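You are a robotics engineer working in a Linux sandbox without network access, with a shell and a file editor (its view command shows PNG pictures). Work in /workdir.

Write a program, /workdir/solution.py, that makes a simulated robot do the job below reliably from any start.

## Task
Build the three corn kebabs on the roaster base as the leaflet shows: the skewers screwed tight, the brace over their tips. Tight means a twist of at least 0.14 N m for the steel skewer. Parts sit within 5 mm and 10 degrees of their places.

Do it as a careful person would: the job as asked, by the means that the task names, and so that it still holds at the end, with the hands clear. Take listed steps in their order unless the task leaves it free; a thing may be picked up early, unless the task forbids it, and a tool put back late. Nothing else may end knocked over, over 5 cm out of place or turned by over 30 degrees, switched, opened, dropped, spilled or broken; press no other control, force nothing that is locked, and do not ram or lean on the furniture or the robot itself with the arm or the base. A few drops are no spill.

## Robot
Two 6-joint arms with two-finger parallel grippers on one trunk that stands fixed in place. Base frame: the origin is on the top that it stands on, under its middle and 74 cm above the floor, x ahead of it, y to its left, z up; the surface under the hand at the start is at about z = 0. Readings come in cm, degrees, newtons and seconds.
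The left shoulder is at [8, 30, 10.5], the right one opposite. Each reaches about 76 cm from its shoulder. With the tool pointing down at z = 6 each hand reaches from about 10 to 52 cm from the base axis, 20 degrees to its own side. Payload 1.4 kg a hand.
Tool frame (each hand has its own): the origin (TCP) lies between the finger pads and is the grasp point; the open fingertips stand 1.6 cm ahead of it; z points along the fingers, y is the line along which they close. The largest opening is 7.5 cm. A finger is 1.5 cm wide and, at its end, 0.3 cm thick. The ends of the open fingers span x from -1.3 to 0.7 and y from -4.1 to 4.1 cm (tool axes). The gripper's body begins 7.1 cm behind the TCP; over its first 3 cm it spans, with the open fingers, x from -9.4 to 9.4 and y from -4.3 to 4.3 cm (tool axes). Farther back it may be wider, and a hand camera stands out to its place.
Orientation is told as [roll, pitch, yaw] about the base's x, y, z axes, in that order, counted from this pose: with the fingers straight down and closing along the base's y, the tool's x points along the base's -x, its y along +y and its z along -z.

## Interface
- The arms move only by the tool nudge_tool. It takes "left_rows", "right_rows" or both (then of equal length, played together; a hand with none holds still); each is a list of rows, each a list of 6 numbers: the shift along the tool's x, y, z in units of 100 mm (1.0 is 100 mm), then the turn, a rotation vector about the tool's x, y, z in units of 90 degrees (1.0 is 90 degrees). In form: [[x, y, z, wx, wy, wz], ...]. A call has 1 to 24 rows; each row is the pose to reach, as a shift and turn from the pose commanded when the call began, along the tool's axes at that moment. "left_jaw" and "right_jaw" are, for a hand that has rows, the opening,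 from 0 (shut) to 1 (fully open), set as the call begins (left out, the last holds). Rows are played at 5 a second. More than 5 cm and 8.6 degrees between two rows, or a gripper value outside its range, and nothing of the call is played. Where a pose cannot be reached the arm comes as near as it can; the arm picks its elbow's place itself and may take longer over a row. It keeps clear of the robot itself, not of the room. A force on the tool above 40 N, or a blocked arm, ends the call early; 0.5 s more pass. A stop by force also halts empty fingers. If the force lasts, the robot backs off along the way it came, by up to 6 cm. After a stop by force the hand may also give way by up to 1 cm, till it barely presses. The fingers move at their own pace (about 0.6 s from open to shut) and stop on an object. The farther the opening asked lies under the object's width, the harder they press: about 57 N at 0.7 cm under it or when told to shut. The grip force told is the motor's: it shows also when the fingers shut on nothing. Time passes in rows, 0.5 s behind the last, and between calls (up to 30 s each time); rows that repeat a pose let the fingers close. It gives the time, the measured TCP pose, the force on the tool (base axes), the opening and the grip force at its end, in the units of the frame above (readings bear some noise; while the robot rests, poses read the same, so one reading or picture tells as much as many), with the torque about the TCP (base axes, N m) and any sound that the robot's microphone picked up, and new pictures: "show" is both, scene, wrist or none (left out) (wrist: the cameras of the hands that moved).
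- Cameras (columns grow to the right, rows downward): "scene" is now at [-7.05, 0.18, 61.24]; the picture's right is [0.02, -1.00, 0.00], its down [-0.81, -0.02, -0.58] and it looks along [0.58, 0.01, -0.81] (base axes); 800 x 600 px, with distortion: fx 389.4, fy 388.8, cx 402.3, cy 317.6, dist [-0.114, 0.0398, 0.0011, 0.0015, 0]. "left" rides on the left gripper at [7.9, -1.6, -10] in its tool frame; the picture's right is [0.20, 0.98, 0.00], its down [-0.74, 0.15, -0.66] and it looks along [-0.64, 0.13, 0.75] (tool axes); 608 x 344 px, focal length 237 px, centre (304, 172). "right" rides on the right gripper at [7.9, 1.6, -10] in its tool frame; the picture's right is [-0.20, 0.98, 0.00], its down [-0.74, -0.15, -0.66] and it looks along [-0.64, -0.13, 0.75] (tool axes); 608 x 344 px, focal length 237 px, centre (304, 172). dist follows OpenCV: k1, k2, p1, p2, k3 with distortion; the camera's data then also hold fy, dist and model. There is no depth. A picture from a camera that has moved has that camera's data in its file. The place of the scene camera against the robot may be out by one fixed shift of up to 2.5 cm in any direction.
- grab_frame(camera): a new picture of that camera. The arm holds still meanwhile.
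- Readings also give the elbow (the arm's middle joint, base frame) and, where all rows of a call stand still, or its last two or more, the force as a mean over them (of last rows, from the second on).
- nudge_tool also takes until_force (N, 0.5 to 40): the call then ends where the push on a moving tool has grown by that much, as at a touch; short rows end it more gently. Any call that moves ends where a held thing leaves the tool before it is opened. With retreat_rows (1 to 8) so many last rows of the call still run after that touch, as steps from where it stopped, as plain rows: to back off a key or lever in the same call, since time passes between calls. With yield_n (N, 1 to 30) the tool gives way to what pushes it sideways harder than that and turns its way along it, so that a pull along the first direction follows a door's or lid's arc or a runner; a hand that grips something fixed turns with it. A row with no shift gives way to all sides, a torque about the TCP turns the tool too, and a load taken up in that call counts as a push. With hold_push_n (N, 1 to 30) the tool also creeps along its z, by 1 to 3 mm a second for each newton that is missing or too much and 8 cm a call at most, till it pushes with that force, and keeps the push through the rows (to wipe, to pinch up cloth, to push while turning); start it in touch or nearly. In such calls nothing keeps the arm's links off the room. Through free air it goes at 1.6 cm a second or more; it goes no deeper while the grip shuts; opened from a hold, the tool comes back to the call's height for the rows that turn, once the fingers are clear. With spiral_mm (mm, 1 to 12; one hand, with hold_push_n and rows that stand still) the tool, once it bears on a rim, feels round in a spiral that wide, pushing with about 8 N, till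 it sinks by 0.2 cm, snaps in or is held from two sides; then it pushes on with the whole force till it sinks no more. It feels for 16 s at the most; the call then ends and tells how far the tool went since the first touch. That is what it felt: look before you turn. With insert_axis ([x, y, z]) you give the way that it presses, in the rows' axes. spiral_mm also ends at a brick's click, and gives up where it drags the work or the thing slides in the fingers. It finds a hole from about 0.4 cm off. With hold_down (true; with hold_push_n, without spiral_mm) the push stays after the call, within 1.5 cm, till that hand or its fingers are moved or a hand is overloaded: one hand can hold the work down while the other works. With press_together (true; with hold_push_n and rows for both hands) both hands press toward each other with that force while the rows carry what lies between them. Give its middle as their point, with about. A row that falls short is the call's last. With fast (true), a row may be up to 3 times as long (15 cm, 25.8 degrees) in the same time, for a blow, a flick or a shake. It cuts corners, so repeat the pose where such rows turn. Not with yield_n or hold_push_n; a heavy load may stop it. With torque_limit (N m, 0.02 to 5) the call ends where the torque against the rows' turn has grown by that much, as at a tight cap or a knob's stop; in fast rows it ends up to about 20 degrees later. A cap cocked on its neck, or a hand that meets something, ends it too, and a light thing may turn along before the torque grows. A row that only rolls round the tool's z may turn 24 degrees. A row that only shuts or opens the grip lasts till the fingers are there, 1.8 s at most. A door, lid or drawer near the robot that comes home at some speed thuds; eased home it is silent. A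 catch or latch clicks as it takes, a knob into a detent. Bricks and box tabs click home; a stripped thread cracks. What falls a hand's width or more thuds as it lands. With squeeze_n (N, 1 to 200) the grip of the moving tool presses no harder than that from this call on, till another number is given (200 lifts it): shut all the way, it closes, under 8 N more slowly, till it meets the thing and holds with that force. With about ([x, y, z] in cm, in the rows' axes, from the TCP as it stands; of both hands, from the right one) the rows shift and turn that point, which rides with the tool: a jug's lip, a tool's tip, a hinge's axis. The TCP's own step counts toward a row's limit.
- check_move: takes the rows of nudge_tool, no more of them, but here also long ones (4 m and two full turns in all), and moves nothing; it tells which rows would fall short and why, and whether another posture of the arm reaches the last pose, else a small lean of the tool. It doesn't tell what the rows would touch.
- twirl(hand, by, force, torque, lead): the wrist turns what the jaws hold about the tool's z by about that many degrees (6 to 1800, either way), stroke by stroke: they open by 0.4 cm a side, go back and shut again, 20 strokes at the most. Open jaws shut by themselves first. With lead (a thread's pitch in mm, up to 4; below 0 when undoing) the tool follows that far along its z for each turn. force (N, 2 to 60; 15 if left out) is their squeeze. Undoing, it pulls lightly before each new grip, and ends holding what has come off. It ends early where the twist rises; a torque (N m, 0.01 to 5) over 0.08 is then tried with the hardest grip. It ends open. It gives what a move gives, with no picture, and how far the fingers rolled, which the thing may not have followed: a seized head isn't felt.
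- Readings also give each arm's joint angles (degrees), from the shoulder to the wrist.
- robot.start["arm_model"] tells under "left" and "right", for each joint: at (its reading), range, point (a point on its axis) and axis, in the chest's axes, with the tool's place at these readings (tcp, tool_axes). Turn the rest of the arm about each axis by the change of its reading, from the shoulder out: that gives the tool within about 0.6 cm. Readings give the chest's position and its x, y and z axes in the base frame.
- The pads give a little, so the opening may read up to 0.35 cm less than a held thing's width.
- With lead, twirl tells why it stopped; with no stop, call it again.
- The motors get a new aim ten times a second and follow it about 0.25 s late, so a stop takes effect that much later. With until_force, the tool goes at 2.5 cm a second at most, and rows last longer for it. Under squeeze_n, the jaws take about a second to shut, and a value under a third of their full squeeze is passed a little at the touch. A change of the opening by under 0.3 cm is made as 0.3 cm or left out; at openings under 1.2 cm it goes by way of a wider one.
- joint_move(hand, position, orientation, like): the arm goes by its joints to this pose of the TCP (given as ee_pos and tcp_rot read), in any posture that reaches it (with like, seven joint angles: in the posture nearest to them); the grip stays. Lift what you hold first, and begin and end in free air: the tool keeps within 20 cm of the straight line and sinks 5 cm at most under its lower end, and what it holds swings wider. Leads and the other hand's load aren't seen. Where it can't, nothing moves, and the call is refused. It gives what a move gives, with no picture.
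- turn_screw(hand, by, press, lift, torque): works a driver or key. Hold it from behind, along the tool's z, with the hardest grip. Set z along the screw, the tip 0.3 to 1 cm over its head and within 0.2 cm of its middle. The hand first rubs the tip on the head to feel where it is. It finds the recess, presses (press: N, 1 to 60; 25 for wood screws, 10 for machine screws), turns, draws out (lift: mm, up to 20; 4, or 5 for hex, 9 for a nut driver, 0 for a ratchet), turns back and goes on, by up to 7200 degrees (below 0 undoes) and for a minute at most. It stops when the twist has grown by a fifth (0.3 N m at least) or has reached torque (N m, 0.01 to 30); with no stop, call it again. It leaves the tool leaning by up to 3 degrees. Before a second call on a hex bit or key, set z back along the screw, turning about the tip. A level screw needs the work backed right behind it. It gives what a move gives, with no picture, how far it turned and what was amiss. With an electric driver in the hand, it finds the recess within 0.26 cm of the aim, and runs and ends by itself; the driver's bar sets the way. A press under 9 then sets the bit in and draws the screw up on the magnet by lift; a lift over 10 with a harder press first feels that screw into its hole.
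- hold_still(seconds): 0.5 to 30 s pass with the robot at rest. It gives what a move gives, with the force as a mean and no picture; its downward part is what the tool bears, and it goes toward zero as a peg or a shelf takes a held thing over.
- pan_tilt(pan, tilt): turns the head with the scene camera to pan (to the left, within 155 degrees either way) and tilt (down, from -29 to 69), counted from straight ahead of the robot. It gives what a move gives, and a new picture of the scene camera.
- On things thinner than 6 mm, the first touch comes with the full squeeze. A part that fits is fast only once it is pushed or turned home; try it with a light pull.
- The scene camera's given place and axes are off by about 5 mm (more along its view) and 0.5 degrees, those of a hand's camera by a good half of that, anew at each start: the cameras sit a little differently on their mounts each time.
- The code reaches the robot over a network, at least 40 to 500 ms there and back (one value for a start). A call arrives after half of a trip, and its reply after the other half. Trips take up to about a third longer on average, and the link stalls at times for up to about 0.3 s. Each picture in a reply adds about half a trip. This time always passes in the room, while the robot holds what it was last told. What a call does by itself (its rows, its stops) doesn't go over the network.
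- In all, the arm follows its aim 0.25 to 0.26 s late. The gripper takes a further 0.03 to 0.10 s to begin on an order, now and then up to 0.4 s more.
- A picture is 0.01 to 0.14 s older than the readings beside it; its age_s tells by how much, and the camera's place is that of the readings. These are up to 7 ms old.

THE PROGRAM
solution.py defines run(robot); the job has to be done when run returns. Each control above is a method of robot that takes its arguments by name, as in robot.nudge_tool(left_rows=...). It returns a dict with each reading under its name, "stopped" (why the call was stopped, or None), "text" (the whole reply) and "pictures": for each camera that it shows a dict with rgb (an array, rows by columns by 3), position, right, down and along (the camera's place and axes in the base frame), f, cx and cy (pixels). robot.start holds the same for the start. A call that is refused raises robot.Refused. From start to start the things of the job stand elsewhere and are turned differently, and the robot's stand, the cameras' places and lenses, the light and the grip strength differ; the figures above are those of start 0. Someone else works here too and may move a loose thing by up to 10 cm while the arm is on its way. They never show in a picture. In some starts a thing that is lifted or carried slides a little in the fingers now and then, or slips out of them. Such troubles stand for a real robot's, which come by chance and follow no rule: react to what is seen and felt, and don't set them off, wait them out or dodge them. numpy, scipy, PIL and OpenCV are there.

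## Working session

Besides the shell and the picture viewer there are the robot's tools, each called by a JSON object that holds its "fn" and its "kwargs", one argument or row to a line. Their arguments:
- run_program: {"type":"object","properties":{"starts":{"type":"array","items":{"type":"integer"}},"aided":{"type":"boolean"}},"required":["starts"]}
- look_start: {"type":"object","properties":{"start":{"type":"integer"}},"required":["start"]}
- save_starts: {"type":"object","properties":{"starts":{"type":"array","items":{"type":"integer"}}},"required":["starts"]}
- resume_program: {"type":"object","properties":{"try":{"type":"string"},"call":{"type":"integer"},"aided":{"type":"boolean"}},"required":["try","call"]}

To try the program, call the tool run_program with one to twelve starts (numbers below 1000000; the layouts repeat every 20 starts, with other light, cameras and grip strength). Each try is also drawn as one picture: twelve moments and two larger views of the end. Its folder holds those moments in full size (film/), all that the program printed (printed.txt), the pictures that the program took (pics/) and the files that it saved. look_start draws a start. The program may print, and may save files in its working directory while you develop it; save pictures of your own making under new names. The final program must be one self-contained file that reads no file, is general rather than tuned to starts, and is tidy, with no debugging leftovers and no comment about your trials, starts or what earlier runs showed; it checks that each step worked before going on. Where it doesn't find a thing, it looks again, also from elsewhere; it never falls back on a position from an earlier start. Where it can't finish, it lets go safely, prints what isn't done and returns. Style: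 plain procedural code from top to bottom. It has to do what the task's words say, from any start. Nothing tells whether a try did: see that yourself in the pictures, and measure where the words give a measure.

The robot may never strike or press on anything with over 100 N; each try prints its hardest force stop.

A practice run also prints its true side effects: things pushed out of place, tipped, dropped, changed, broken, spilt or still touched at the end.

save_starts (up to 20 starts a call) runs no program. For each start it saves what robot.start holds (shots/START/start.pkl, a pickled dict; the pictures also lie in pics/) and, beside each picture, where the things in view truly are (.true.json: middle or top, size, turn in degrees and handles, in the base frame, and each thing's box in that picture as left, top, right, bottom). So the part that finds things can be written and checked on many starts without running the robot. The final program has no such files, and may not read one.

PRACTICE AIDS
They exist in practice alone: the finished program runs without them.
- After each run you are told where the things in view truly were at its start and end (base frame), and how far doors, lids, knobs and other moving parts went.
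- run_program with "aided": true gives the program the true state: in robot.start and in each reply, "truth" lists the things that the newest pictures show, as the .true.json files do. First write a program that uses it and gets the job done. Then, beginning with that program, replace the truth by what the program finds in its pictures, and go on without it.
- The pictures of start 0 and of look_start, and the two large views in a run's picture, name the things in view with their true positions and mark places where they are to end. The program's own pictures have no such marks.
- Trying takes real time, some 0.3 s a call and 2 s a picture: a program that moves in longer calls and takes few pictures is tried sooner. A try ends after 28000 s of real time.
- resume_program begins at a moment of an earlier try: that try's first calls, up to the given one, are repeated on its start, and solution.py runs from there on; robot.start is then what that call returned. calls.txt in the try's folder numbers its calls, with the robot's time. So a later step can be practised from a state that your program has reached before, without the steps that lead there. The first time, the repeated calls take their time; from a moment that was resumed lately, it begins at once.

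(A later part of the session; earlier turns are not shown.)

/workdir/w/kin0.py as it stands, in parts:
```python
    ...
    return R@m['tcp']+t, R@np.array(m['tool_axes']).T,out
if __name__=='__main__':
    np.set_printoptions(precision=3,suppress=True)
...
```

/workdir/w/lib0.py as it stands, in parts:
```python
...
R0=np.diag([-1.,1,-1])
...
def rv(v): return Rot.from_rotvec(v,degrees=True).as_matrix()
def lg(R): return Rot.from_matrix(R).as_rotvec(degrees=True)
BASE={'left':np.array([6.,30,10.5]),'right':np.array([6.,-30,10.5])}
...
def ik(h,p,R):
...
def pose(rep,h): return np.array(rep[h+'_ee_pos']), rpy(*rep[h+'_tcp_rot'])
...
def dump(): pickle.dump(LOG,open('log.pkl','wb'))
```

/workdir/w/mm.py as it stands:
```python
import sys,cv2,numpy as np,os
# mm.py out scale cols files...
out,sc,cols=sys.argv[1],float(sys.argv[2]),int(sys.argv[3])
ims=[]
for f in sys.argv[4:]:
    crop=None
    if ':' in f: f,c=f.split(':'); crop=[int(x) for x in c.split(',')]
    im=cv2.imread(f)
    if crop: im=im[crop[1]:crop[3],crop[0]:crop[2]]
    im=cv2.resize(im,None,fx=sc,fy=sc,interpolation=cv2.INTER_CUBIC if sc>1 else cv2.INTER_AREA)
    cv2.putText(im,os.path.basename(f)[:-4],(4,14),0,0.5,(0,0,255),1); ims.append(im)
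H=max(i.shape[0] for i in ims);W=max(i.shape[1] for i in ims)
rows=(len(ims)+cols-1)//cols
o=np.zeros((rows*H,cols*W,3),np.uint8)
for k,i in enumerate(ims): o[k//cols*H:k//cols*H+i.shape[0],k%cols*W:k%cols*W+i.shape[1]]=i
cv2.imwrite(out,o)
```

View /workdir/w/o.png

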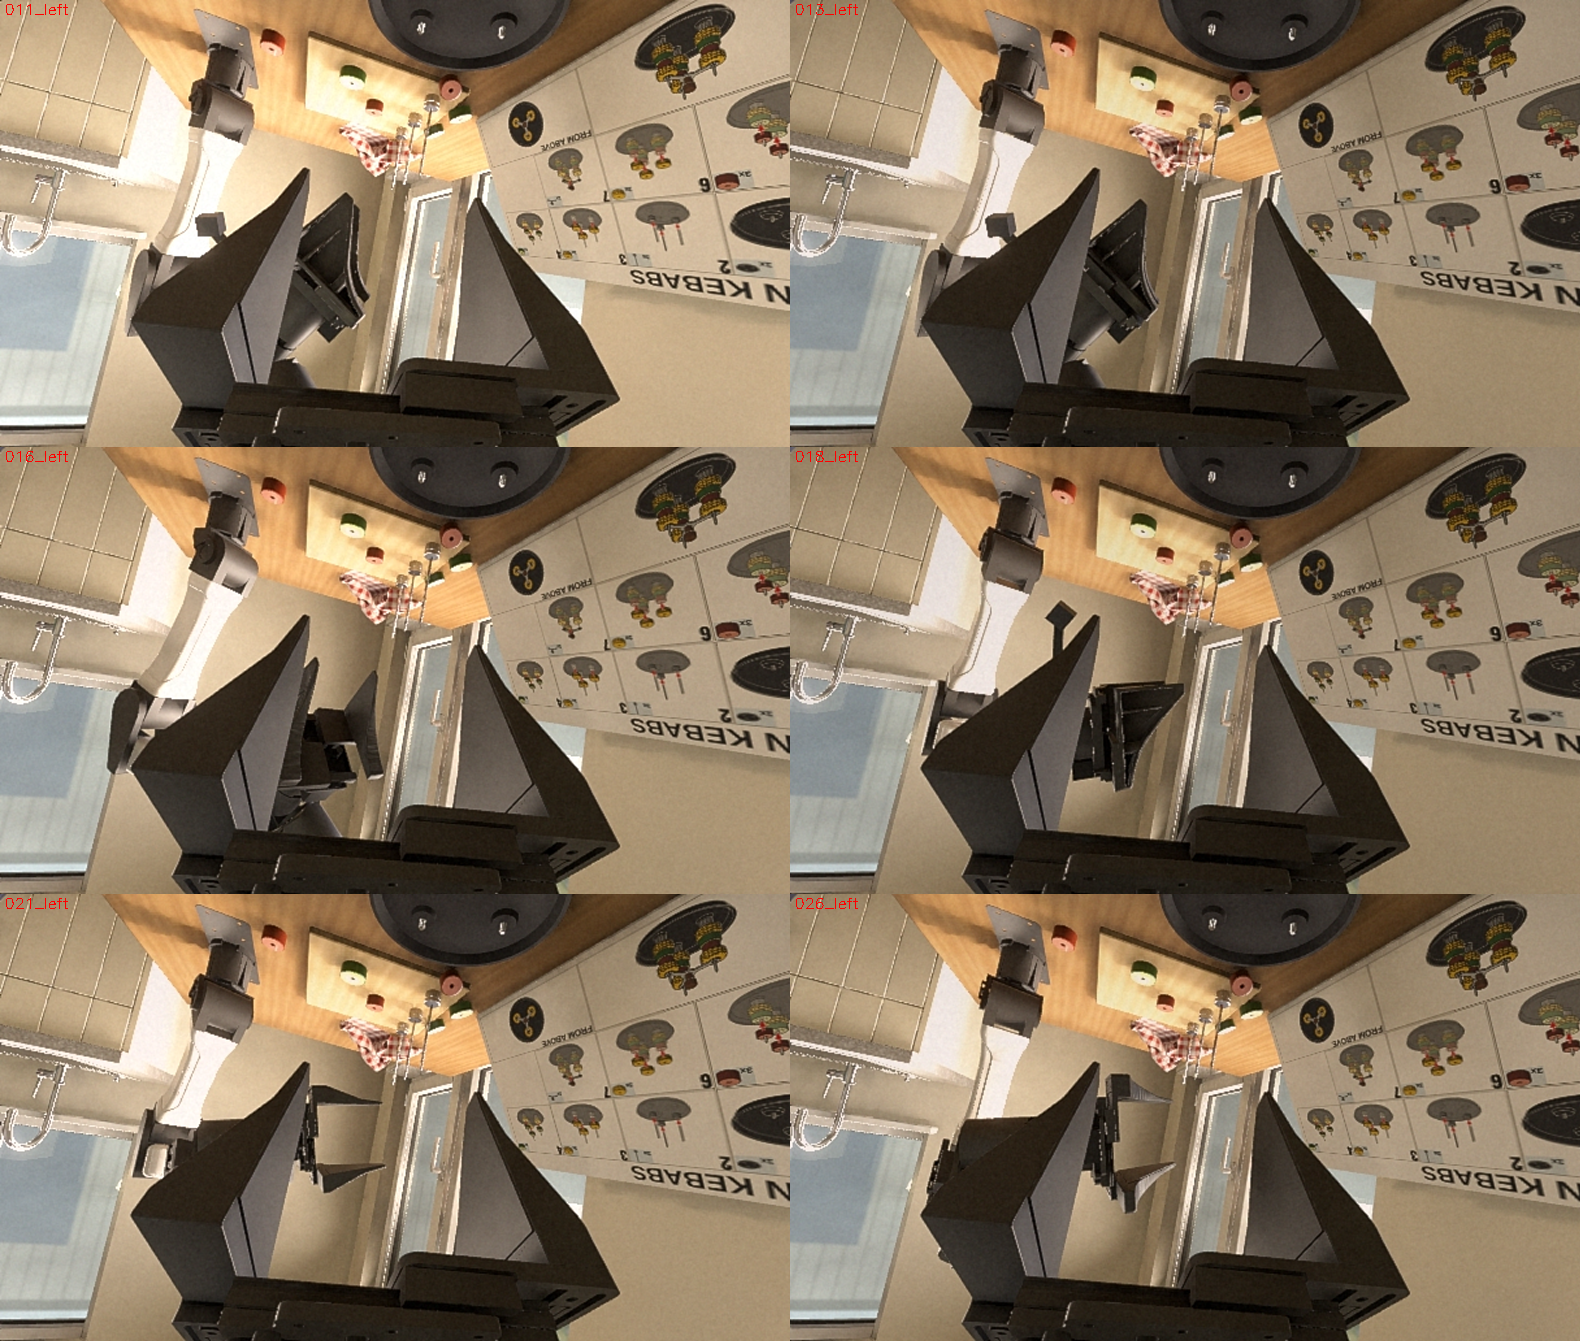

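```bash
cd /workdir; P=runs/003_start0/pics; python3 w/mm.py w/o.png 3 3 $P/018_left.png:170,100,330,280 $P/011_left.png:140,130,300,310 $P/016_left.png:170,140,330,320  $P/019_scene.png:400,60,560,240 $P/022_scene.png:400,60,560,240 $P/027_scene.png:400,60,560,240
```

```text
(no output)
```

View /workdir/w/o.png

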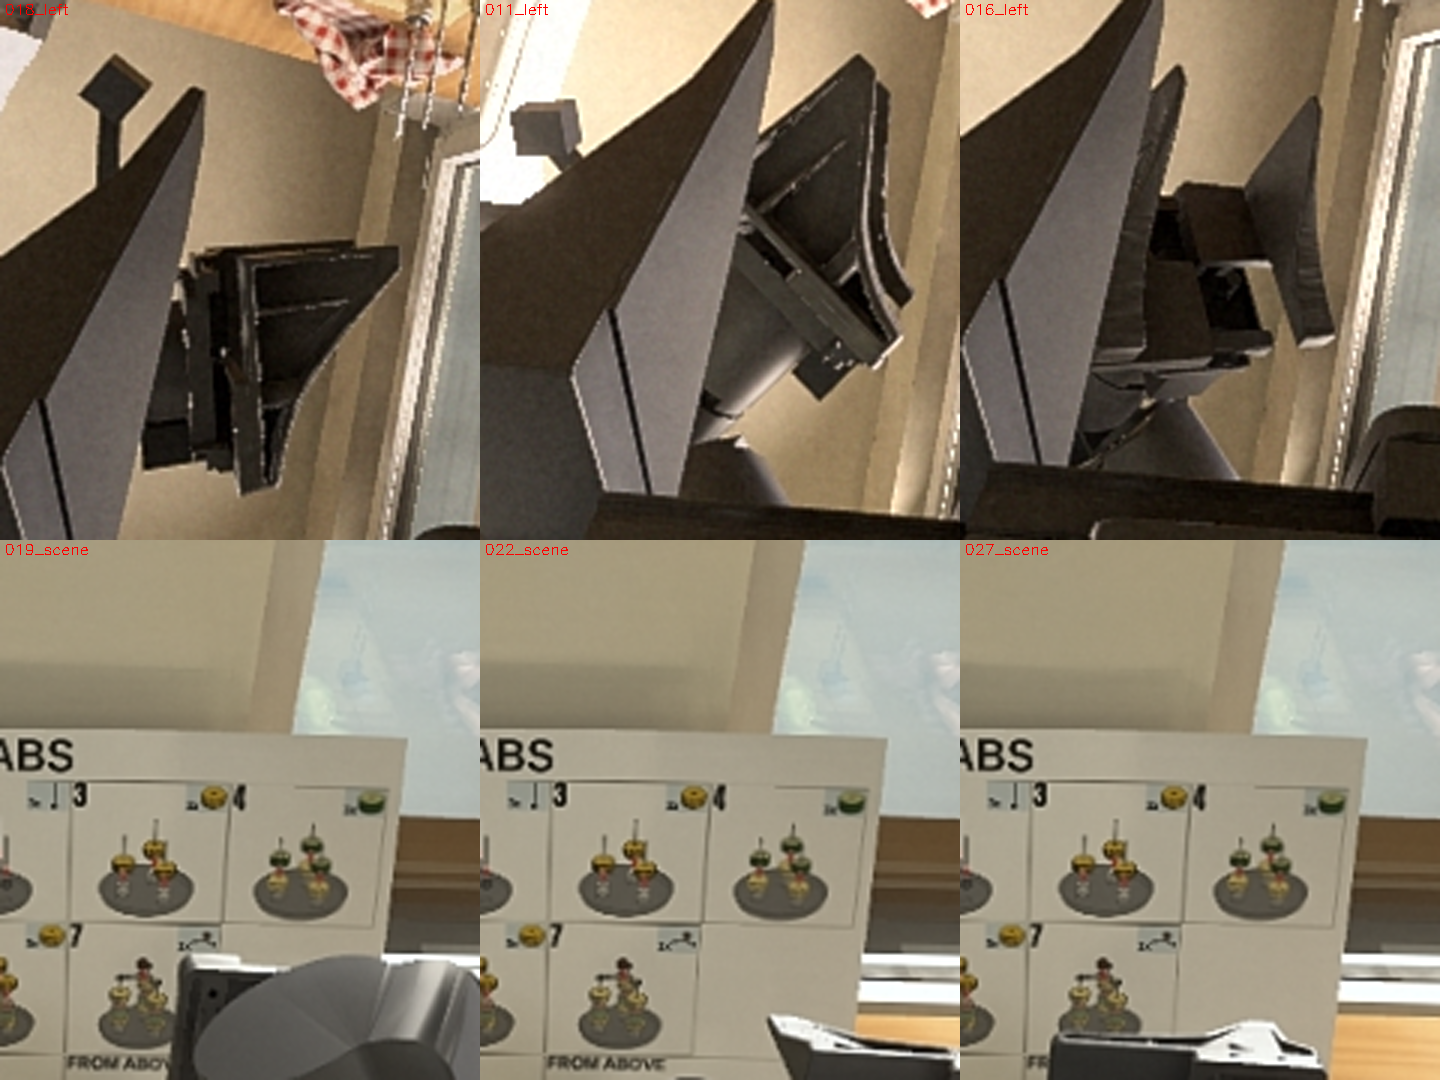

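```bash
cd /workdir
cat > w/cal1.py <<'E'
exec(open('w/lib0.py').read())
import sys
def project(pic,P,dR=np.eye(3),dt=0):
    C=dR@np.array([pic['right'],pic['down'],pic['along']]).T
    X=(np.atleast_2d(P)-pic['position']-dt)@C
    return X[:,:2]/X[:,2:]*pic['f']+[pic['cx'],pic['cy']],X[:,2]
L=pickle.load(open(sys.argv[1]+'/log.pkl','rb'))
T=L[0][1]['truth']
P=[];N=[]
for t in T:
    if t['name'].split()[0] in('corn','zucchini','sausage'):
        P.append(np.array(t['centre'])+[0,0,t['size'][2]/2]);N.append(t['name'])
P=np.array(P)
k=0;ims=[]
for tag,r in L:
    if tag!='cal' : continue
    for h,pic in r['pictures'].items():
        if h=='scene': continue
        im=pic['rgb'][...,::-1].copy()
        uv,z=project(pic,P)
        for u,zz in zip(uv,z):
            if zz>0: cv2.drawMarker(im,tuple(int(x) for x in u),(255,0,255),0,10,1)
        ims.append(im)
s=[ims[i] for i in (0,5,10,20,32,37,45,52,57)]
cv2.imwrite('w/o.png',np.vstack([np.hstack(s[i:i+3]) for i in (0,3,6)]))
E
python3 w/cal1.py runs/003_start0
```

```text
(no output)
```

View /workdir/w/o.png

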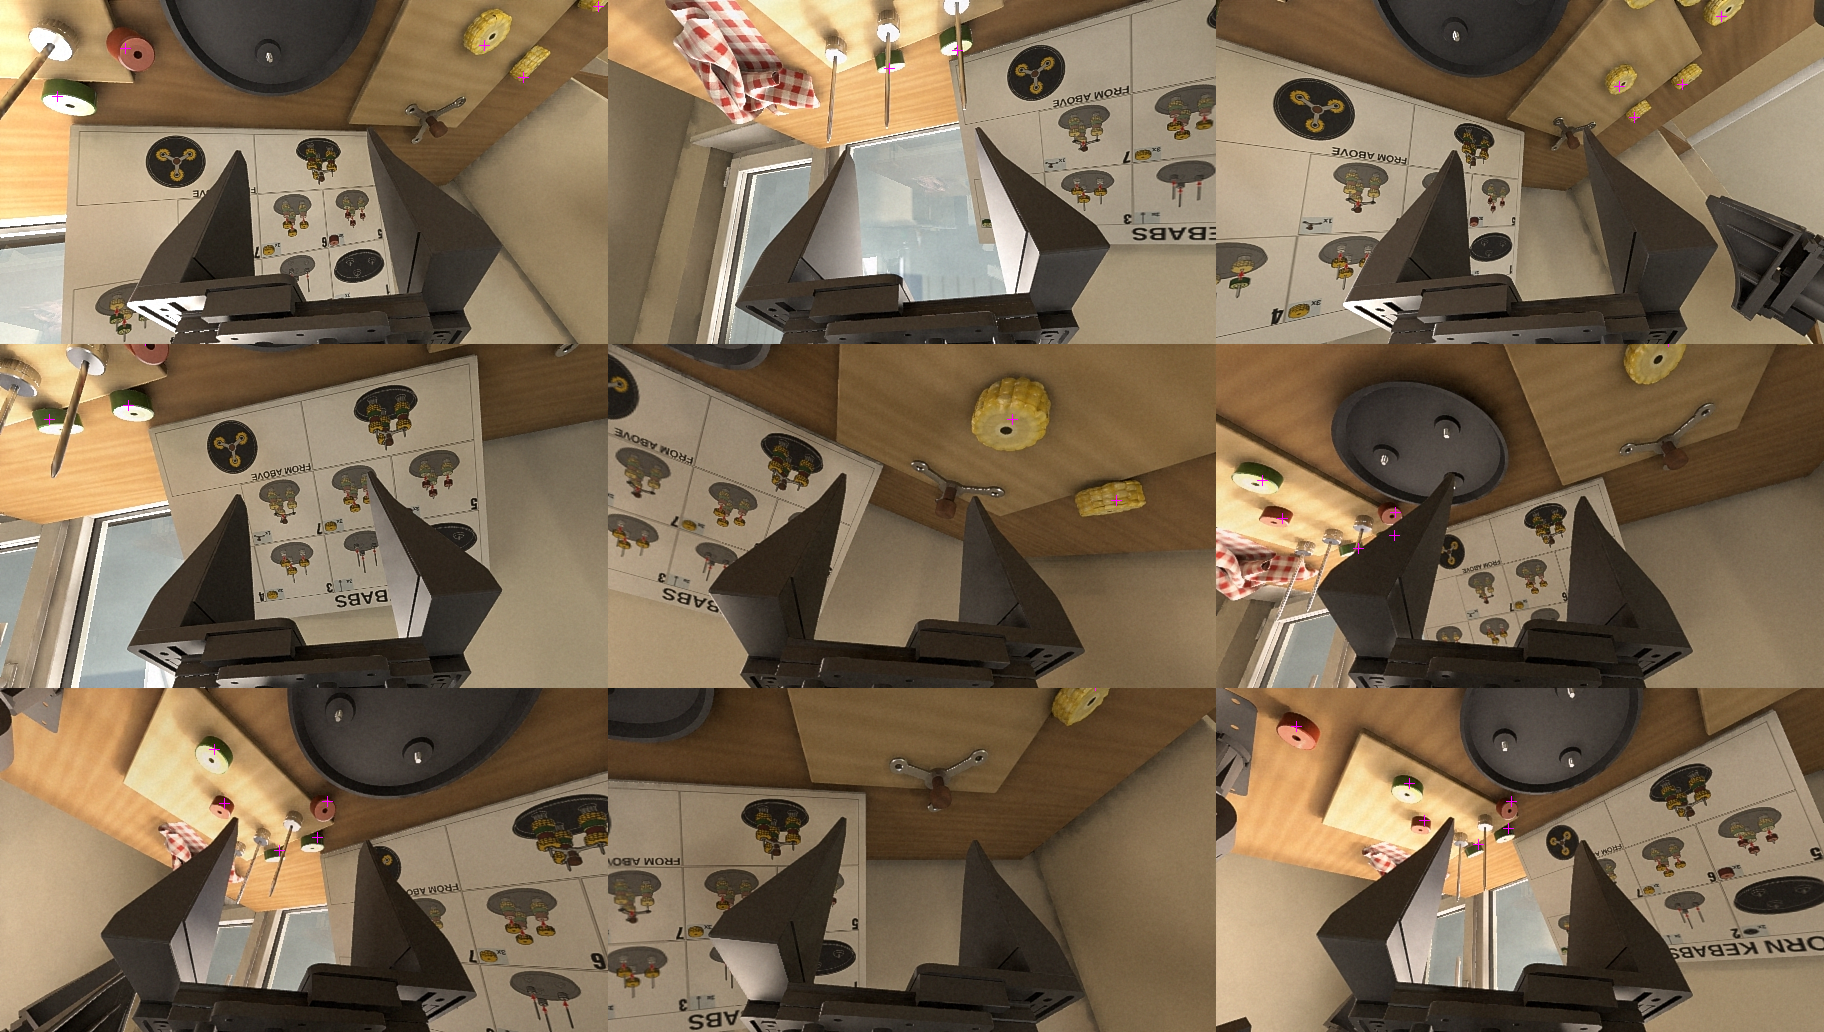

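```bash
cd /workdir; cat > w/sfm.py <<'E'
exec(open('w/lib0.py').read())
import sys, scipy.sparse as sp, scipy.sparse.linalg as spl
from scipy.sparse.csgraph import connected_components
def cam(pic): return np.array(pic['position'],float),np.array([pic['right'],pic['down'],pic['along']]).T
def ortho(C): u,_,v=np.linalg.svd(C); return u@v
def load(run,tags=('cal',)):
    L=pickle.load(open(run+'/log.pkl','rb')); V=[]
    for tag,r in L:
        if tag in tags:
            for h,pic in r['pictures'].items():
                if h!='scene':
                    c,C=cam(pic); V.append(dict(h=h,rgb=pic['rgb'],c=c,C=ortho(C),rep={k:v for k,v in r.items() if k!='pictures'}))
    return L,V
F=237.3;PP=np.array([304,172.])
def gmask(h):
    m=np.full((344,608),255,np.uint8)
    pl=[[(238,144),(250,150),(258,268),(300,270),(305,288),(372,286),(372,215),(362,125),(375,122),(425,185),(480,208),(508,243),(478,290),(478,344),(150,344),(120,300),(160,228),(200,200)]]
    cv2.fillPoly(m,np.array(pl),0)
    return m if h=='right' else m[:,::-1].copy()
def tracks(V):
    sift=cv2.SIFT_create(1500,contrastThreshold=0.015,enable_precise_upscale=True)
    for v in V:
        g=cv2.cvtColor(v['rgb'],cv2.COLOR_RGB2GRAY)
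        k,d=sift.detectAndCompute(g,gmask(v['h']))
        ok=[i for i,x in enumerate(k) if x.size<12]
        v['uv']=np.array([k[i].pt for i in ok])+0.5; d=d[ok]; v['d']=np.sqrt(d/d.sum(1,keepdims=True))
        n=np.c_[(v['uv']-PP)/F,np.ones(len(ok))]; v['n']=n; r=n@v['C'].T; v['ray']=r/np.linalg.norm(r,axis=1,keepdims=True)
    off=np.cumsum([0]+[len(v['uv']) for v in V]); E=[]
    for i,a in enumerate(V):
        for j,b in enumerate(V[:i]):
            S=a['d']@b['d'].T; o=np.argsort(-S,1)[:,:2]; I=np.arange(len(S))
            d1=np.sqrt(np.maximum(2-2*S[I,o[:,0]],0));d2=np.sqrt(np.maximum(2-2*S[I,o[:,1]],1e-9))
            ok=(d1<0.75*d2)&(S.argmax(0)[o[:,0]]==I); I=I[ok];J=o[ok,0]
            if len(I)<15: continue
            Em,inl=cv2.findEssentialMat(a['n'][I,:2],b['n'][J,:2],np.eye(3),cv2.RANSAC,0.999,0.7/F)
            if Em is None or inl.sum()<15: continue
            inl=inl.ravel()>0
            E+=list(zip(off[i]+I[inl],off[j]+J[inl]))
    E=np.array(E); n,lab=connected_components(sp.coo_matrix((np.ones(len(E)),(E[:,0],E[:,1])),shape=(off[-1],)*2),directed=False)
    vi=np.repeat(np.arange(len(V)),np.diff(off)); uv=np.vstack([v['uv'] for v in V]); ray=np.vstack([v['ray'] for v in V])
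    obs=[];P=[]
    for l in np.where(np.bincount(lab)>=4)[0]:
        k=np.where(lab==l)[0]
        if len(set(vi[k]))<0.9*len(k): continue
        A=np.eye(3)-ray[k,:,None]*ray[k,None,:]; cs=np.array([V[i]['c'] for i in vi[k]])
        if np.linalg.eigvalsh(A.mean(0))[0]<0.005: continue
        X=np.linalg.solve(A.sum(0),np.einsum('nij,nj->i',A,cs))
        if np.linalg.norm(X-[40,0,10])>50 or (np.sum((X-cs)*ray[k],1)<5).any(): continue
        obs+=[(vi[q],len(P),*uv[q]) for q in k];P.append(X)
    return np.array(obs),np.array(P)
def skew(a): 
    z=np.zeros(len(a)); return np.stack([np.c_[z,-a[:,2],a[:,1]],np.c_[a[:,2],z,-a[:,0]],np.c_[-a[:,1],a[:,0],z]],1)
def ba(V,obs,P,fixed={},scales=(10,5,3,2,1,1,1,.7,.7,.5,.5,.5,.5),c=None,C=None):
    c0=np.array([v['c'] for v in V]);C0=np.array([v['C'] for v in V])
    c=c0.copy() if c is None else c;C=C0.copy() if C is None else C;P=P.copy()
    vi=obs[:,0].astype(int);pi=obs[:,1].astype(int);n=len(V);m=len(obs)
    for s in scales:
        D=P[pi]-c[vi];X=np.einsum('nij,ni->nj',C[vi],D); r=X[:,:2]/X[:,2:]*F+PP-obs[:,2:]
        Jx=np.zeros((m,2,3));Jx[:,0,0]=Jx[:,1,1]=1;Jx[:,:,2]=-X[:,:2]/X[:,2:];Jx*=F/X[:,2,None,None]
        Jp=Jx@C[vi].transpose(0,2,1);J=np.concatenate([-Jp,Jp@skew(D)*np.pi/180,Jp],2)
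        w=1/np.sqrt(1+(r**2).sum(1)/s**2)/0.4
        cols=np.c_[6*vi[:,None]+np.arange(6),6*n+3*pi[:,None]+np.arange(3)]
        Js=sp.csr_matrix(((J*w[:,None,None]).ravel(),(np.repeat(np.arange(2*m),9),np.repeat(cols,2,0).ravel())),shape=(2*m,6*n+3*len(P)))
        pw=np.r_[np.tile([1/1.5]*3+[1/4]*3,n),np.full(3*len(P),1e-2)];pr=np.r_[np.c_[c-c0,lg(C@C0.transpose(0,2,1))].ravel(),np.zeros(3*len(P))]
        for k,x in fixed.items(): pw[6*n+3*k:6*n+3*k+3]=25;pr[6*n+3*k:6*n+3*k+3]=P[k]-x
        H=Js.T@Js+sp.diags(pw**2);d=-spl.spsolve(H.tocsc(),Js.T@(r*w[:,None]).ravel()+pw**2*pr)
        dc=d[:6*n].reshape(n,6);c=c+dc[:,:3];C=rv(dc[:,3:])@C;P+=d[6*n:].reshape(-1,3)
    return c,C,P,np.linalg.norm(r,axis=1)
def hole(rgb,uv,rad,win):
    g=np.log(rgb.astype(np.float32).sum(2)+20); s=max(0.8,rad*0.6)
    d=cv2.GaussianBlur(g,(0,0),2.2*s)-cv2.GaussianBlur(g,(0,0),s)
    x,y=int(uv[0]),int(uv[1])
    if not(win+4<x<608-win-4 and win+4<y<344-win-4): return None
    w=d[y-win:y+win+1,x-win:x+win+1];j,i=np.unravel_index(w.argmax(),w.shape)
    if w.max()<0.17 or min(i,j)==0 or max(i,j)==2*win: return None
    f=lambda a,b,c:0.5*(a-c)/(a-2*b+c)
    return np.array([x-win+i+.5+f(*w[j,i-1:i+2]),y-win+j+.5+f(*w[j-1:j+2,i])])
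if __name__=='__main__':
    L,V=load(sys.argv[1]);obs,P=tracks(V);print(len(obs),len(P))
    c,C,P,r=ba(V,obs,P);print(np.percentile(r,[25,50,75,90]))
    A=[np.array(t['centre'])+[0,0,t['size'][2]/2] for t in L[0][1]['truth'] if t['name'].split()[0] in('corn','zucchini','sausage') and t['tilt']==0]
    obs=obs[r<2];n0=len(P);P=np.vstack([P,A]);o0=obs
    for win in (9,4,3):
        ex=[]
        for i,v in enumerate(V):
            mk=gmask(v['h'])
            for k,a in enumerate(A):
                X=(a-c[i])@C[i]
                if X[2]<3 or (c[i]-a)[2]/np.linalg.norm(X)<0.4: continue
                uv=X[:2]/X[2]*F+PP;u=hole(v['rgb'],uv,0.33*F/X[2],win)
                if u is not None and mk[int(u[1]),int(u[0])]: ex.append((i,n0+k,*u))
        obs=np.vstack([o0,ex]);c,C,P,r=ba(V,obs,P,{n0+k:a for k,a in enumerate(A)},scales=(4,2,1,1,.5,.5,.5),c=c,C=C)
        print(len(ex),np.percentile(r[len(o0):],[25,50,75,90]))
    print(P[n0:]-A)
    pickle.dump((V,obs[r<1.5],P,c,C,{n0+k:a for k,a in enumerate(A)}),open(sys.argv[1]+'/sfm.pkl','wb'))
    for i,v in enumerate(V):
        h=v['h'];p,R=pose(v['rep'],h);dR=C[i]@v['C'].T;dp=c[i]+dR@(p-v['c'])-p
        if i%2==0: print(h[0],(obs[r<1.5][:,0]==i).sum(),ik(h,p,R).round(),'dp',dp,'dR',lg(dR),'tool',R.T@lg(dR))
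E
time python3 w/sfm.py runs/003_start0
```

```text
5289 660
[0.14 0.27 0.63 2.31]
41 [0.12 0.22 0.43 1.21]
52 [0.1  0.24 0.37 0.6 ]
52 [0.1  0.24 0.37 0.6 ]
[[ 0.01  0.01  0.01]
 [ 0.   -0.02  0.  ]
 [ 0.01  0.   -0.  ]
 [ 0.01 -0.   -0.  ]
 [-0.01  0.    0.01]
 [-0.01 -0.04 -0.01]
 [ 0.    0.02 -0.  ]]
r 60 [ 40.  27.  56.  81.   8. -14.] dp [-0.18  0.02  0.04] dR [-0.32 -0.22 -2.43] tool [ 0.97 -0.54  2.19]
r 107 [ 43.   2.  71.  83.  -4. -13.] dp [-0.34  0.2   0.06] dR [ 0.4  -0.61 -2.53] tool [ 0.97 -0.81  2.31]
r 91 [ 23.   6.  80.  75. -24. -41.] dp [-0.22  0.4   0.05] dR [ 0.58 -1.18 -1.92] tool [ 0.12 -0.73  2.21]
r 96 [46. 11. 68. 70. -5. -2.] dp [-0.41  0.06 -0.01] dR [ 0.58 -0.18 -2.38] tool [ 0.98 -0.37  2.22]
r 69 [ 41.   2.  74.  71.  -8. -17.] dp [-0.39  0.13  0.03] dR [ 0.72 -0.19 -2.18] tool [ 0.72 -0.57  2.12]
r 67 [39. 21. 57. 81. 16.  8.] dp [-0.4   0.01 -0.05] dR [-0.32 -0.06 -2.17] tool [ 1.07 -0.25  1.9 ]
r 57 [29.  5. 67. 84. -4. -1.] dp [-0.46  0.15 -0.08] dR [ 0.53 -0.78 -2.03] tool [ 0.74 -0.81  1.95]
r 94 [ 51.  19.  63.  67.  -6. -27.] dp [-0.32  0.07 -0.04] dR [ 0.55 -0.12 -2.19] tool [ 0.67 -0.66  2.06]
r 92 [ 31. -14.  96.  80.   3.   4.] dp [-0.32  0.05  0.06] dR [ 0.12 -0.57 -2.46] tool [ 0.98 -0.6   2.25]
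r 76 [ 17.   4.  70.  84. -10.   5.] dp [-0.38  0.24  0.04] dR [ 0.62 -0.91 -2.07] tool [ 0.49 -0.62  2.2 ]
r 74 [ 45.  27.  54.  77. -18. -38.] dp [-0.23  0.22  0.07] dR [ 0.62 -0.36 -2.07] tool [ 0.45 -0.42  2.1 ]
r 103 [ 31. -12.  91.  78.  -6.  -9.] dp [-0.37  0.12  0.05] dR [ 0.61 -0.63 -2.25] tool [ 0.6  -0.71  2.23]
r 140 [ 34. -17. 104.  77. -17. -26.] dp [-0.28  0.18  0.02] dR [ 0.66 -1.1  -2.18] tool [ 0.34 -0.84  2.36]
r 148 [ 32.  -2.  82.  71. -21. -40.] dp [-0.32  0.35  0.13] dR [ 1.01 -0.67 -1.8 ] tool [ 0.08 -0.58  2.09]
r 108 [46. 17. 69. 63. -2.  1.] dp [-0.49  0.11 -0.09] dR [ 0.48 -0.21 -2.15] tool [ 0.94 -0.41  1.96]
l 7 [-17. -18. 128.  52.   5.  -6.] dp [-0.36  0.24 -0.11] dR [-0.92  1.36  1.71] tool [ 0.82  1.14 -1.91]
l 71 [-19. -25. 133.  36.   7.  27.] dp [-0.31 -0.02 -0.46] dR [-1.35  1.45  0.51] tool [ 0.47  1.51 -1.31]
l 15 [-45.  50.  41.  74.   8.  55.] dp [-0.43  0.3  -0.43] dR [0.47 1.77 1.47] tool [-1.18  1.43 -1.43]
l 48 [-31.  12.  92.  58.  17.   8.] dp [-0.44  0.22 -0.32] dR [-0.43  1.36  1.3 ] tool [ 0.44  1.42 -1.23]
l 126 [-17.   4.  81.  63.   1.  20.] dp [-0.55 -0.01 -0.27] dR [-0.91  1.81  0.89] tool [ 0.18  1.64 -1.47]
l 49 [ -2. -12. 111.  65.  -0.  22.] dp [-0.29 -0.1  -0.29] dR [-1.57  0.88  1.24] tool [ 0.76  1.21 -1.65]
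l 81 [-48.  18.  66.  83.  -4.  34.] dp [-0.29  0.52 -0.34] dR [0.79 1.77 1.57] tool [-0.59  1.58 -1.83]
l 58 [-70.   9. 101.  46.  16.   9.] dp [-0.1   1.02 -0.73] dR [1.25 1.43 1.19] tool [ 0.05  2.03 -0.94]
l 57 [-51.  -5. 108.  56.   1.  30.] dp [-0.41  0.6  -0.36] dR [0.65 1.83 1.02] tool [-0.34  1.76 -1.27]
l 58 [-57.  15.  69.  84.   3.  60.] dp [-0.31  0.47 -0.37] dR [0.85 1.43 1.61] tool [-1.18  1.11 -1.65]
l 71 [-50.  47.  26.  82.  13.  41.] dp [-0.35  0.51 -0.63] dR [0.31 1.81 1.12] tool [-0.66  1.69 -1.16]
l 90 [-21.   0.  95.  67.  17.  15.] dp [-0.4   0.06 -0.41] dR [-1.12  1.1   1.19] tool [ 0.7   1.27 -1.34]
l 75 [-20. -13. 100.  71. -11. -18.] dp [-0.42  0.32 -0.31] dR [-0.35  1.85  1.05] tool [ 0.88  1.11 -1.62]
l 19 [-33.   4. 108.  54.  -4. -18.] dp [-0.2   0.69 -0.33] dR [0.24 1.5  1.59] tool [ 0.61  1.13 -1.79]
l 55 [-25.  11.  87.  66. -22. -33.] dp [-0.31  0.54 -0.21] dR [0.45 2.02 1.27] tool [ 0.83  1.09 -2.  ]
real	0m37.649s
user	0m59.299s
sys	0m0.699s
```

```bash
cd /workdir; cat > w/fit.py <<'E'
exec(open('w/sfm.py').read().split("if __name__")[0])
from scipy.optimize import least_squares
def chain(h,q,g=np.zeros(8)):
    A=rv([0,0,q[0]]);b=BASE[h]; sh=b+A@[2,0,0]
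    A2=A@rv([0,q[1],0]); el=sh+A2@[0,0,26.4]
    A3=A@rv([0,q[1]+q[2]-90,0]); w4=el+A3@[24.5,0,6]
    A4=A@rv([0,q[1]+q[2]+q[3]-180,0]); W=w4+A4@[0,0,-7.4]
    A5=A4@rv([q[4],0,0]); R=A5@rv([0,0,q[5]])@R0
    p=W+4.4*R[:,0]+16.63*R[:,2]
    return p,R,np.array([b,sh,el,w4,W,W]),np.array([[0,0,1],A[:,1],A[:,1],A[:,1],A4[:,0],A5[:,2]])
def grav(h,q):
    p,R,o,a=chain(h,q)
    ms=[(1,1.3,(o[1]+o[2])/2),(2,1.0,(o[2]+o[3])/2),(3,0.45,(o[3]+o[4])/2),(4,0.4,o[4]+3*R[:,2]),(5,0.7,o[4]+8*R[:,2]+0.8*R[:,0])]
    return np.array([sum(np.cross(c-o[j],[0,0,-9.81*m])@a[j] for k,m,c in ms if k>=j)/100 for j in range(6)])
if __name__=='__main__':
  V,obs,P,c,C,fx=pickle.load(open(sys.argv[1]+'/sfm.pkl','rb'))
  for h in ('right','left'):
    I=[i for i,v in enumerate(V) if v['h']==h]
    Q=np.array([ik(h,*pose(V[i]['rep'],h)) for i in I]);G=np.array([grav(h,q) for q in Q]);dQ=np.sign(np.diff(Q,axis=0,prepend=Q[:1]))
    print(h,'chk',np.abs(chain(h,Q[3])[0]-pose(V[I[3]]['rep'],h)[0]).max(),'G',G.mean(0),G.std(0))
    O=[obs[obs[:,0]==i][:60] for i in I]
    def poses(x):
        out=[]
        for k,i in enumerate(I):
            q=Q[k];p0,Ra,o,a=chain(h,q);dq=x[:6]+x[12:18]*G[k]+x[18:24]*dQ[k]+x[30:36]*np.sin(np.radians(q))+x[36:42]*np.cos(np.radians(q))+x[42:48]*np.tanh(G[k]/0.1)
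            p,R,_,_=chain(h,q+dq);p=BASE[h]+x[24:27]+rv(x[27:30])@(p-BASE[h]);R=rv(x[27:30])@R
            out.append((p+R@(Ra.T@(V[i]['c']-p0)+x[6:9]),R@rv(x[9:12])@Ra.T@V[i]['C']))
        return out
    def res(x):
        r=[]
        for (cc,CC),o in zip(poses(x),O):
            X=(P[o[:,1].astype(int)]-cc)@CC;r.append((X[:,:2]/X[:,2:]*F+PP-o[:,2:]).ravel())
        return np.concatenate(r)
    names=['off','mount','sag','lash','base','ecc','glash'];sl=[range(0,6),range(6,12),range(12,18),range(18,24),range(24,30),range(30,42),range(42,48)]
    for use in ([1],[0,1],[0,1,2],[0,1,4],[0,1,2,3],[0,1,2,6],[0,1,2,4],[0,1,2,5],[0,1,2,3,4,5,6]):
        idx=np.concatenate([list(sl[u]) for u in use])
        def f(y):
            x=np.zeros(48);x[idx]=y;return np.r_[res(x),y*1.0]
        s=least_squares(f,np.zeros(len(idx)),max_nfev=8);x=np.zeros(48);x[idx]=s.x
        e=[]
        for (cc,CC),i,o in zip(poses(x),I,O):
            if len(o)<50: continue
            p,R=pose(V[i]['rep'],h);t=V[i]['C'].T@(p-V[i]['c']);e.append(np.r_[cc+CC@t-c[i]-C[i]@t,lg(CC@C[i].T)])
        print([names[u] for u in use],'rms %.2f'%res(x).std(),'tcp sd',np.std(e,0))
        if len(use) in(2,3,4,7): print('     ',*[x[list(sl[u])] for u in use])
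E
time python3 w/fit.py runs/003_start0
```

```text
right chk 7.105427357601002e-15 G [0.   6.06 5.25 0.59 0.04 0.  ] [0.   1.81 0.19 0.17 0.12 0.01]
['mount'] rms 1.21 tcp sd [0.06 0.07 0.07 0.3  0.13 0.17]
['off', 'mount'] rms 0.87 tcp sd [0.07 0.09 0.06 0.21 0.16 0.16]
      [ 0.24  0.22 -0.04 -0.37 -0.58 -1.57] [ 0.42  0.23 -0.25  0.19 -0.31  0.8 ]
['off', 'mount', 'sag'] rms 0.80 tcp sd [0.06 0.07 0.05 0.13 0.1  0.14]
      [ 0.19 -0.43 -0.89  0.08 -0.54 -1.5 ] [ 0.32  0.35  0.07  0.29 -0.29  0.82] [0.   0.05 0.12 0.17 1.26 2.85]
['off', 'mount', 'base'] rms 0.76 tcp sd [0.06 0.07 0.06 0.14 0.17 0.15]
      [ 0.11  0.22 -0.62  0.35 -0.45 -1.86] [ 0.29  0.1  -0.34  0.14 -0.18  0.61] [ 0.14  0.12 -0.62 -0.15 -0.55  0.11]
['off', 'mount', 'sag', 'lash'] rms 0.56 tcp sd [0.04 0.06 0.04 0.1  0.09 0.07]
      [ 0.2  -0.61  0.15 -0.17 -0.49 -1.39] [ 0.14  0.34 -0.05  0.28 -0.24  0.96] [-0.    0.05  0.01  0.15  1.34  0.2 ] [-0.11  0.02 -0.01 -0.02 -0.04 -0.04]
['off', 'mount', 'sag', 'glash'] rms 0.75 tcp sd [0.05 0.07 0.05 0.16 0.11 0.14]
      [ 0.21 -0.28  0.14 -1.36 -0.58 -1.32] [ 0.3   0.38 -0.09  0.28 -0.33  1.02] [-0.    0.05  0.    0.18 -1.08  0.11] [-0.   -0.28  0.14  0.95  0.38  1.06]
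['off', 'mount', 'sag', 'base'] rms 0.69 tcp sd [0.05 0.07 0.05 0.07 0.12 0.14]
      [ 0.11 -0.29 -1.99  1.   -0.46 -1.78] [ 0.24  0.19 -0.08  0.2  -0.17  0.67] [ 0.    0.04  0.22 -0.13  1.03  2.26] [ 0.23  0.16 -0.58 -0.05 -0.54  0.11]
['off', 'mount', 'sag', 'ecc'] rms 0.72 tcp sd [0.07 0.07 0.05 0.12 0.11 0.13]
      [-0.04 -1.32  0.93 -0.03 -0.36 -1.2 ] [ 0.32  0.18  0.25  0.25 -0.46  0.37] [ 0.    0.18 -0.3   0.02 -1.92  2.97] [-0.06 -1.11 -0.4   0.67 -2.2   0.41  0.4   0.52 -0.22  1.14 -0.2  -0.8 ]
['off', 'mount', 'sag', 'lash', 'base', 'ecc', 'glash'] rms 0.40 tcp sd [0.03 0.03 0.04 0.05 0.1  0.06]
      [ 0.28 -0.03  0.48 -0.62 -0.14 -1.2 ] [ 0.11  0.32 -0.08  0.09 -0.23  1.12] [ 0.    0.01 -0.02  0.24 -1.15 -0.01] [-0.13  0.01  0.02 -0.02 -0.06 -0.08] [-0.17  0.02  0.07 -0.01 -0.63  0.28] [-0.24  0.29 -0.05  0.19 -0.71  0.04 -0.52  0.11  0.08 -0.01 -0.34  0.03] [-0.   -0.03  0.48 -0.42  0.21 -0.1 ]
left chk 3.552713678800501e-15 G [ 0.    6.8   5.39  0.44 -0.04 -0.  ] [0.   2.26 0.24 0.22 0.12 0.01]
['mount'] rms 2.69 tcp sd [0.18 0.18 0.15 0.54 0.16 0.21]
['off', 'mount'] rms 1.71 tcp sd [0.1  0.14 0.15 0.23 0.16 0.16]
      [ 0.35  1.   -0.57  1.27 -0.49  1.4 ] [ 0.23  0.14 -0.44  0.24  0.31 -0.13]
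['off', 'mount', 'sag'] rms 1.56 tcp sd [0.1  0.13 0.14 0.21 0.13 0.16]
      [ 0.28 -0.19 -0.    1.1  -0.28  1.34] [ 0.02  0.04 -0.31  0.26  0.45 -0.23] [ 0.    0.07  0.01  0.17  1.43 11.85]
['off', 'mount', 'base'] rms 0.93 tcp sd [0.07 0.07 0.05 0.19 0.13 0.14]
      [ 0.07  0.64 -0.26  1.49 -1.15  1.06] [ 0.27 -0.04 -0.37  0.12  0.24 -0.63] [ 0.57  0.28 -0.59  0.32 -1.01  0.07]
['off', 'mount', 'sag', 'lash'] rms 1.15 tcp sd [0.11 0.13 0.13 0.22 0.15 0.13]
      [ 0.38 -0.35 -1.79  1.23 -0.21  1.02] [-0.02  0.05 -0.26  0.48  0.62 -0.41] [-0.    0.1   0.32 -0.    1.65  4.05] [-0.17 -0.18 -0.1   0.06 -0.02 -0.12]
['off', 'mount', 'sag', 'glash'] rms 1.53 tcp sd [0.11 0.14 0.14 0.22 0.16 0.19]
      [ 0.29  0.04  0.04  1.32 -0.26  1.2 ] [ 0.03  0.01 -0.35  0.32  0.32 -0.37] [ 0.    0.06 -0.03  0.16  0.75  0.26] [ 0.    0.04  0.04 -0.13  0.15  2.67]
['off', 'mount', 'sag', 'base'] rms 0.84 tcp sd [0.06 0.06 0.05 0.09 0.1  0.13]
      [ 0.01 -0.25  0.52  1.31 -0.97  1.  ] [ 0.15 -0.05 -0.3   0.15  0.36 -0.74] [-0.    0.06 -0.03  0.09  0.81  4.03] [ 0.66  0.21 -0.52  0.19 -0.96  0.01]
['off', 'mount', 'sag', 'ecc'] rms 1.30 tcp sd [0.15 0.12 0.15 0.21 0.14 0.17]
      [ 0.45  1.43 -2.23  4.02  0.72  1.08] [ 0.01  0.19 -0.24  0.45  0.47 -0.66] [ 0.   -0.24  0.22  0.31 -0.32  5.08] [-0.28  2.83  0.43 -2.22 -1.21 -0.17 -0.55  0.5  -0.41 -1.55 -0.98 -0.16]
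['off', 'mount', 'sag', 'lash', 'base', 'ecc', 'glash'] rms 0.46 tcp sd [0.04 0.04 0.05 0.07 0.08 0.08]
      [-0.03  0.1  -0.07  0.75 -0.22  0.91] [ 0.12 -0.11 -0.18  0.09  0.39 -0.78] [0.   0.03 0.02 0.05 0.39 0.02] [-0.14 -0.03 -0.   -0.01 -0.04 -0.05] [ 0.56  0.28 -0.45  0.11 -1.05 -0.03] [-0.01  0.08  0.05  0.34 -0.31  0.03  0.21  0.01  0.19  0.59 -0.82  0.01] [-0.    0.1  -0.07  0.2   0.04  0.23]
real	0m11.090s
user	0m19.305s
sys	0m0.068s
```

```bash
cd /workdir
cat > w/geo.py <<'E'
exec(open('w/sfm.py').read().split("if __name__")[0])
V,obs,P,c,C,fx=pickle.load(open('runs/003_start0/sfm.pkl','rb'))
cnt=np.bincount(obs[:,0].astype(int),minlength=len(V))
def pr(i,X):
    X=(np.atleast_2d(X)-c[i])@C[i];return X[:,:2]/X[:,2:]*F+PP
def circ(o,r,n=48): t=np.linspace(0,2*np.pi,n);return np.array(o)+r*np.c_[np.cos(t),np.sin(t),0*t]
def show(i,ctr,curves,rad,size=360):
    d=((ctr-c[i])@C[i])[2];u=pr(i,ctr)[0];s=size/(2*rad*F/d)
    M=np.array([[s,0,size/2-(u[0]-.5)*s],[0,s,size/2-(u[1]-.5)*s]])
    im=cv2.warpAffine(V[i]['rgb'][...,::-1],M,(size,size),flags=cv2.INTER_CUBIC)
    im=((im/255.)**0.6*255).astype(np.uint8)
    for cu in curves:
        for p in (pr(i,cu)-u)*s+size/2: cv2.circle(im,(int(round(p[0])),int(round(p[1]))),0,(255,255,0),1)
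    return im
def best(ctr,n=4,mz=0):
    o=[]
    for i in range(len(V)):
        X=(ctr-c[i])@C[i];u=pr(i,ctr)[0]
        if X[2]>0 and 20<u[0]<588 and 15<u[1]<250 and gmask(V[i]['h'])[int(u[1]),int(u[0])] and cnt[i]>50: o.append((X[2],i))
    return [i for _,i in sorted(o)[:n]]
if __name__=='__main__':
    # leaflet plane
    Q=P[(P[:,0]>44)&(abs(P[:,1])<22)&(P[:,2]>1)]
    for k in range(8):
        m=Q.mean(0);n=np.linalg.svd(Q-m)[2][2];d=(Q-m)@n;Q=Q[abs(d)<2.2*d.std()]
    print('leaflet',m,n,Q.min(0),Q.max(0),len(Q),'x at z=0',m[0]+m[2]*n[2]/n[0])
    B=np.array([32.3,-0.3,0]);rows=[]
    stud=[B+5.5*np.array([np.cos(a),np.sin(a),0]) for a in np.radians([-1,119,239])]
    cs=[circ(B+[0,0,2.3],9.9,200),circ(B+[0,0,2.3],9.4,200)]
    for s in stud: cs+=[circ(s+[0,0,1.2],1.5),circ(s+[0,0,.6],1.5),circ(s+[0,0,2.2],.3,16),circ(s+[0,0,1.2],.3,16)]
    for s in stud[:2]: rows.append(np.hstack([show(i,s+[0,0,1.5],cs,2.5) for i in best(s,5)]))
    rows.append(np.hstack([show(i,B+[0,0,1.5],cs,11) for i in best(B,5)]))
    s=np.array([38.1,-18.4,1.2]);cs=[circ(s,1.3),circ(s+[0,0,1.8],1.3),circ(s+[0,0,1.8],.2,12),circ(s+[0,0,13.5],.05,4),circ(s+[0,0,12.7],.2,12)]
    rows.append(np.hstack([show(i,s+[0,0,1],cs,2.2) for i in best(s,3)]+[show(i,s+[0,0,13],cs,1.5) for i in best(s+[0,0,13],2)]))
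    cv2.imwrite('w/o.png',np.vstack(rows))
E
python3 w/geo.py
```

```text
leaflet [58.16  2.08 16.6 ] [-0.86  0.    0.5 ] [ 49.92 -21.31   2.45] [63.46 19.54 25.7 ] 284 x at z=0 48.51768187061832
```

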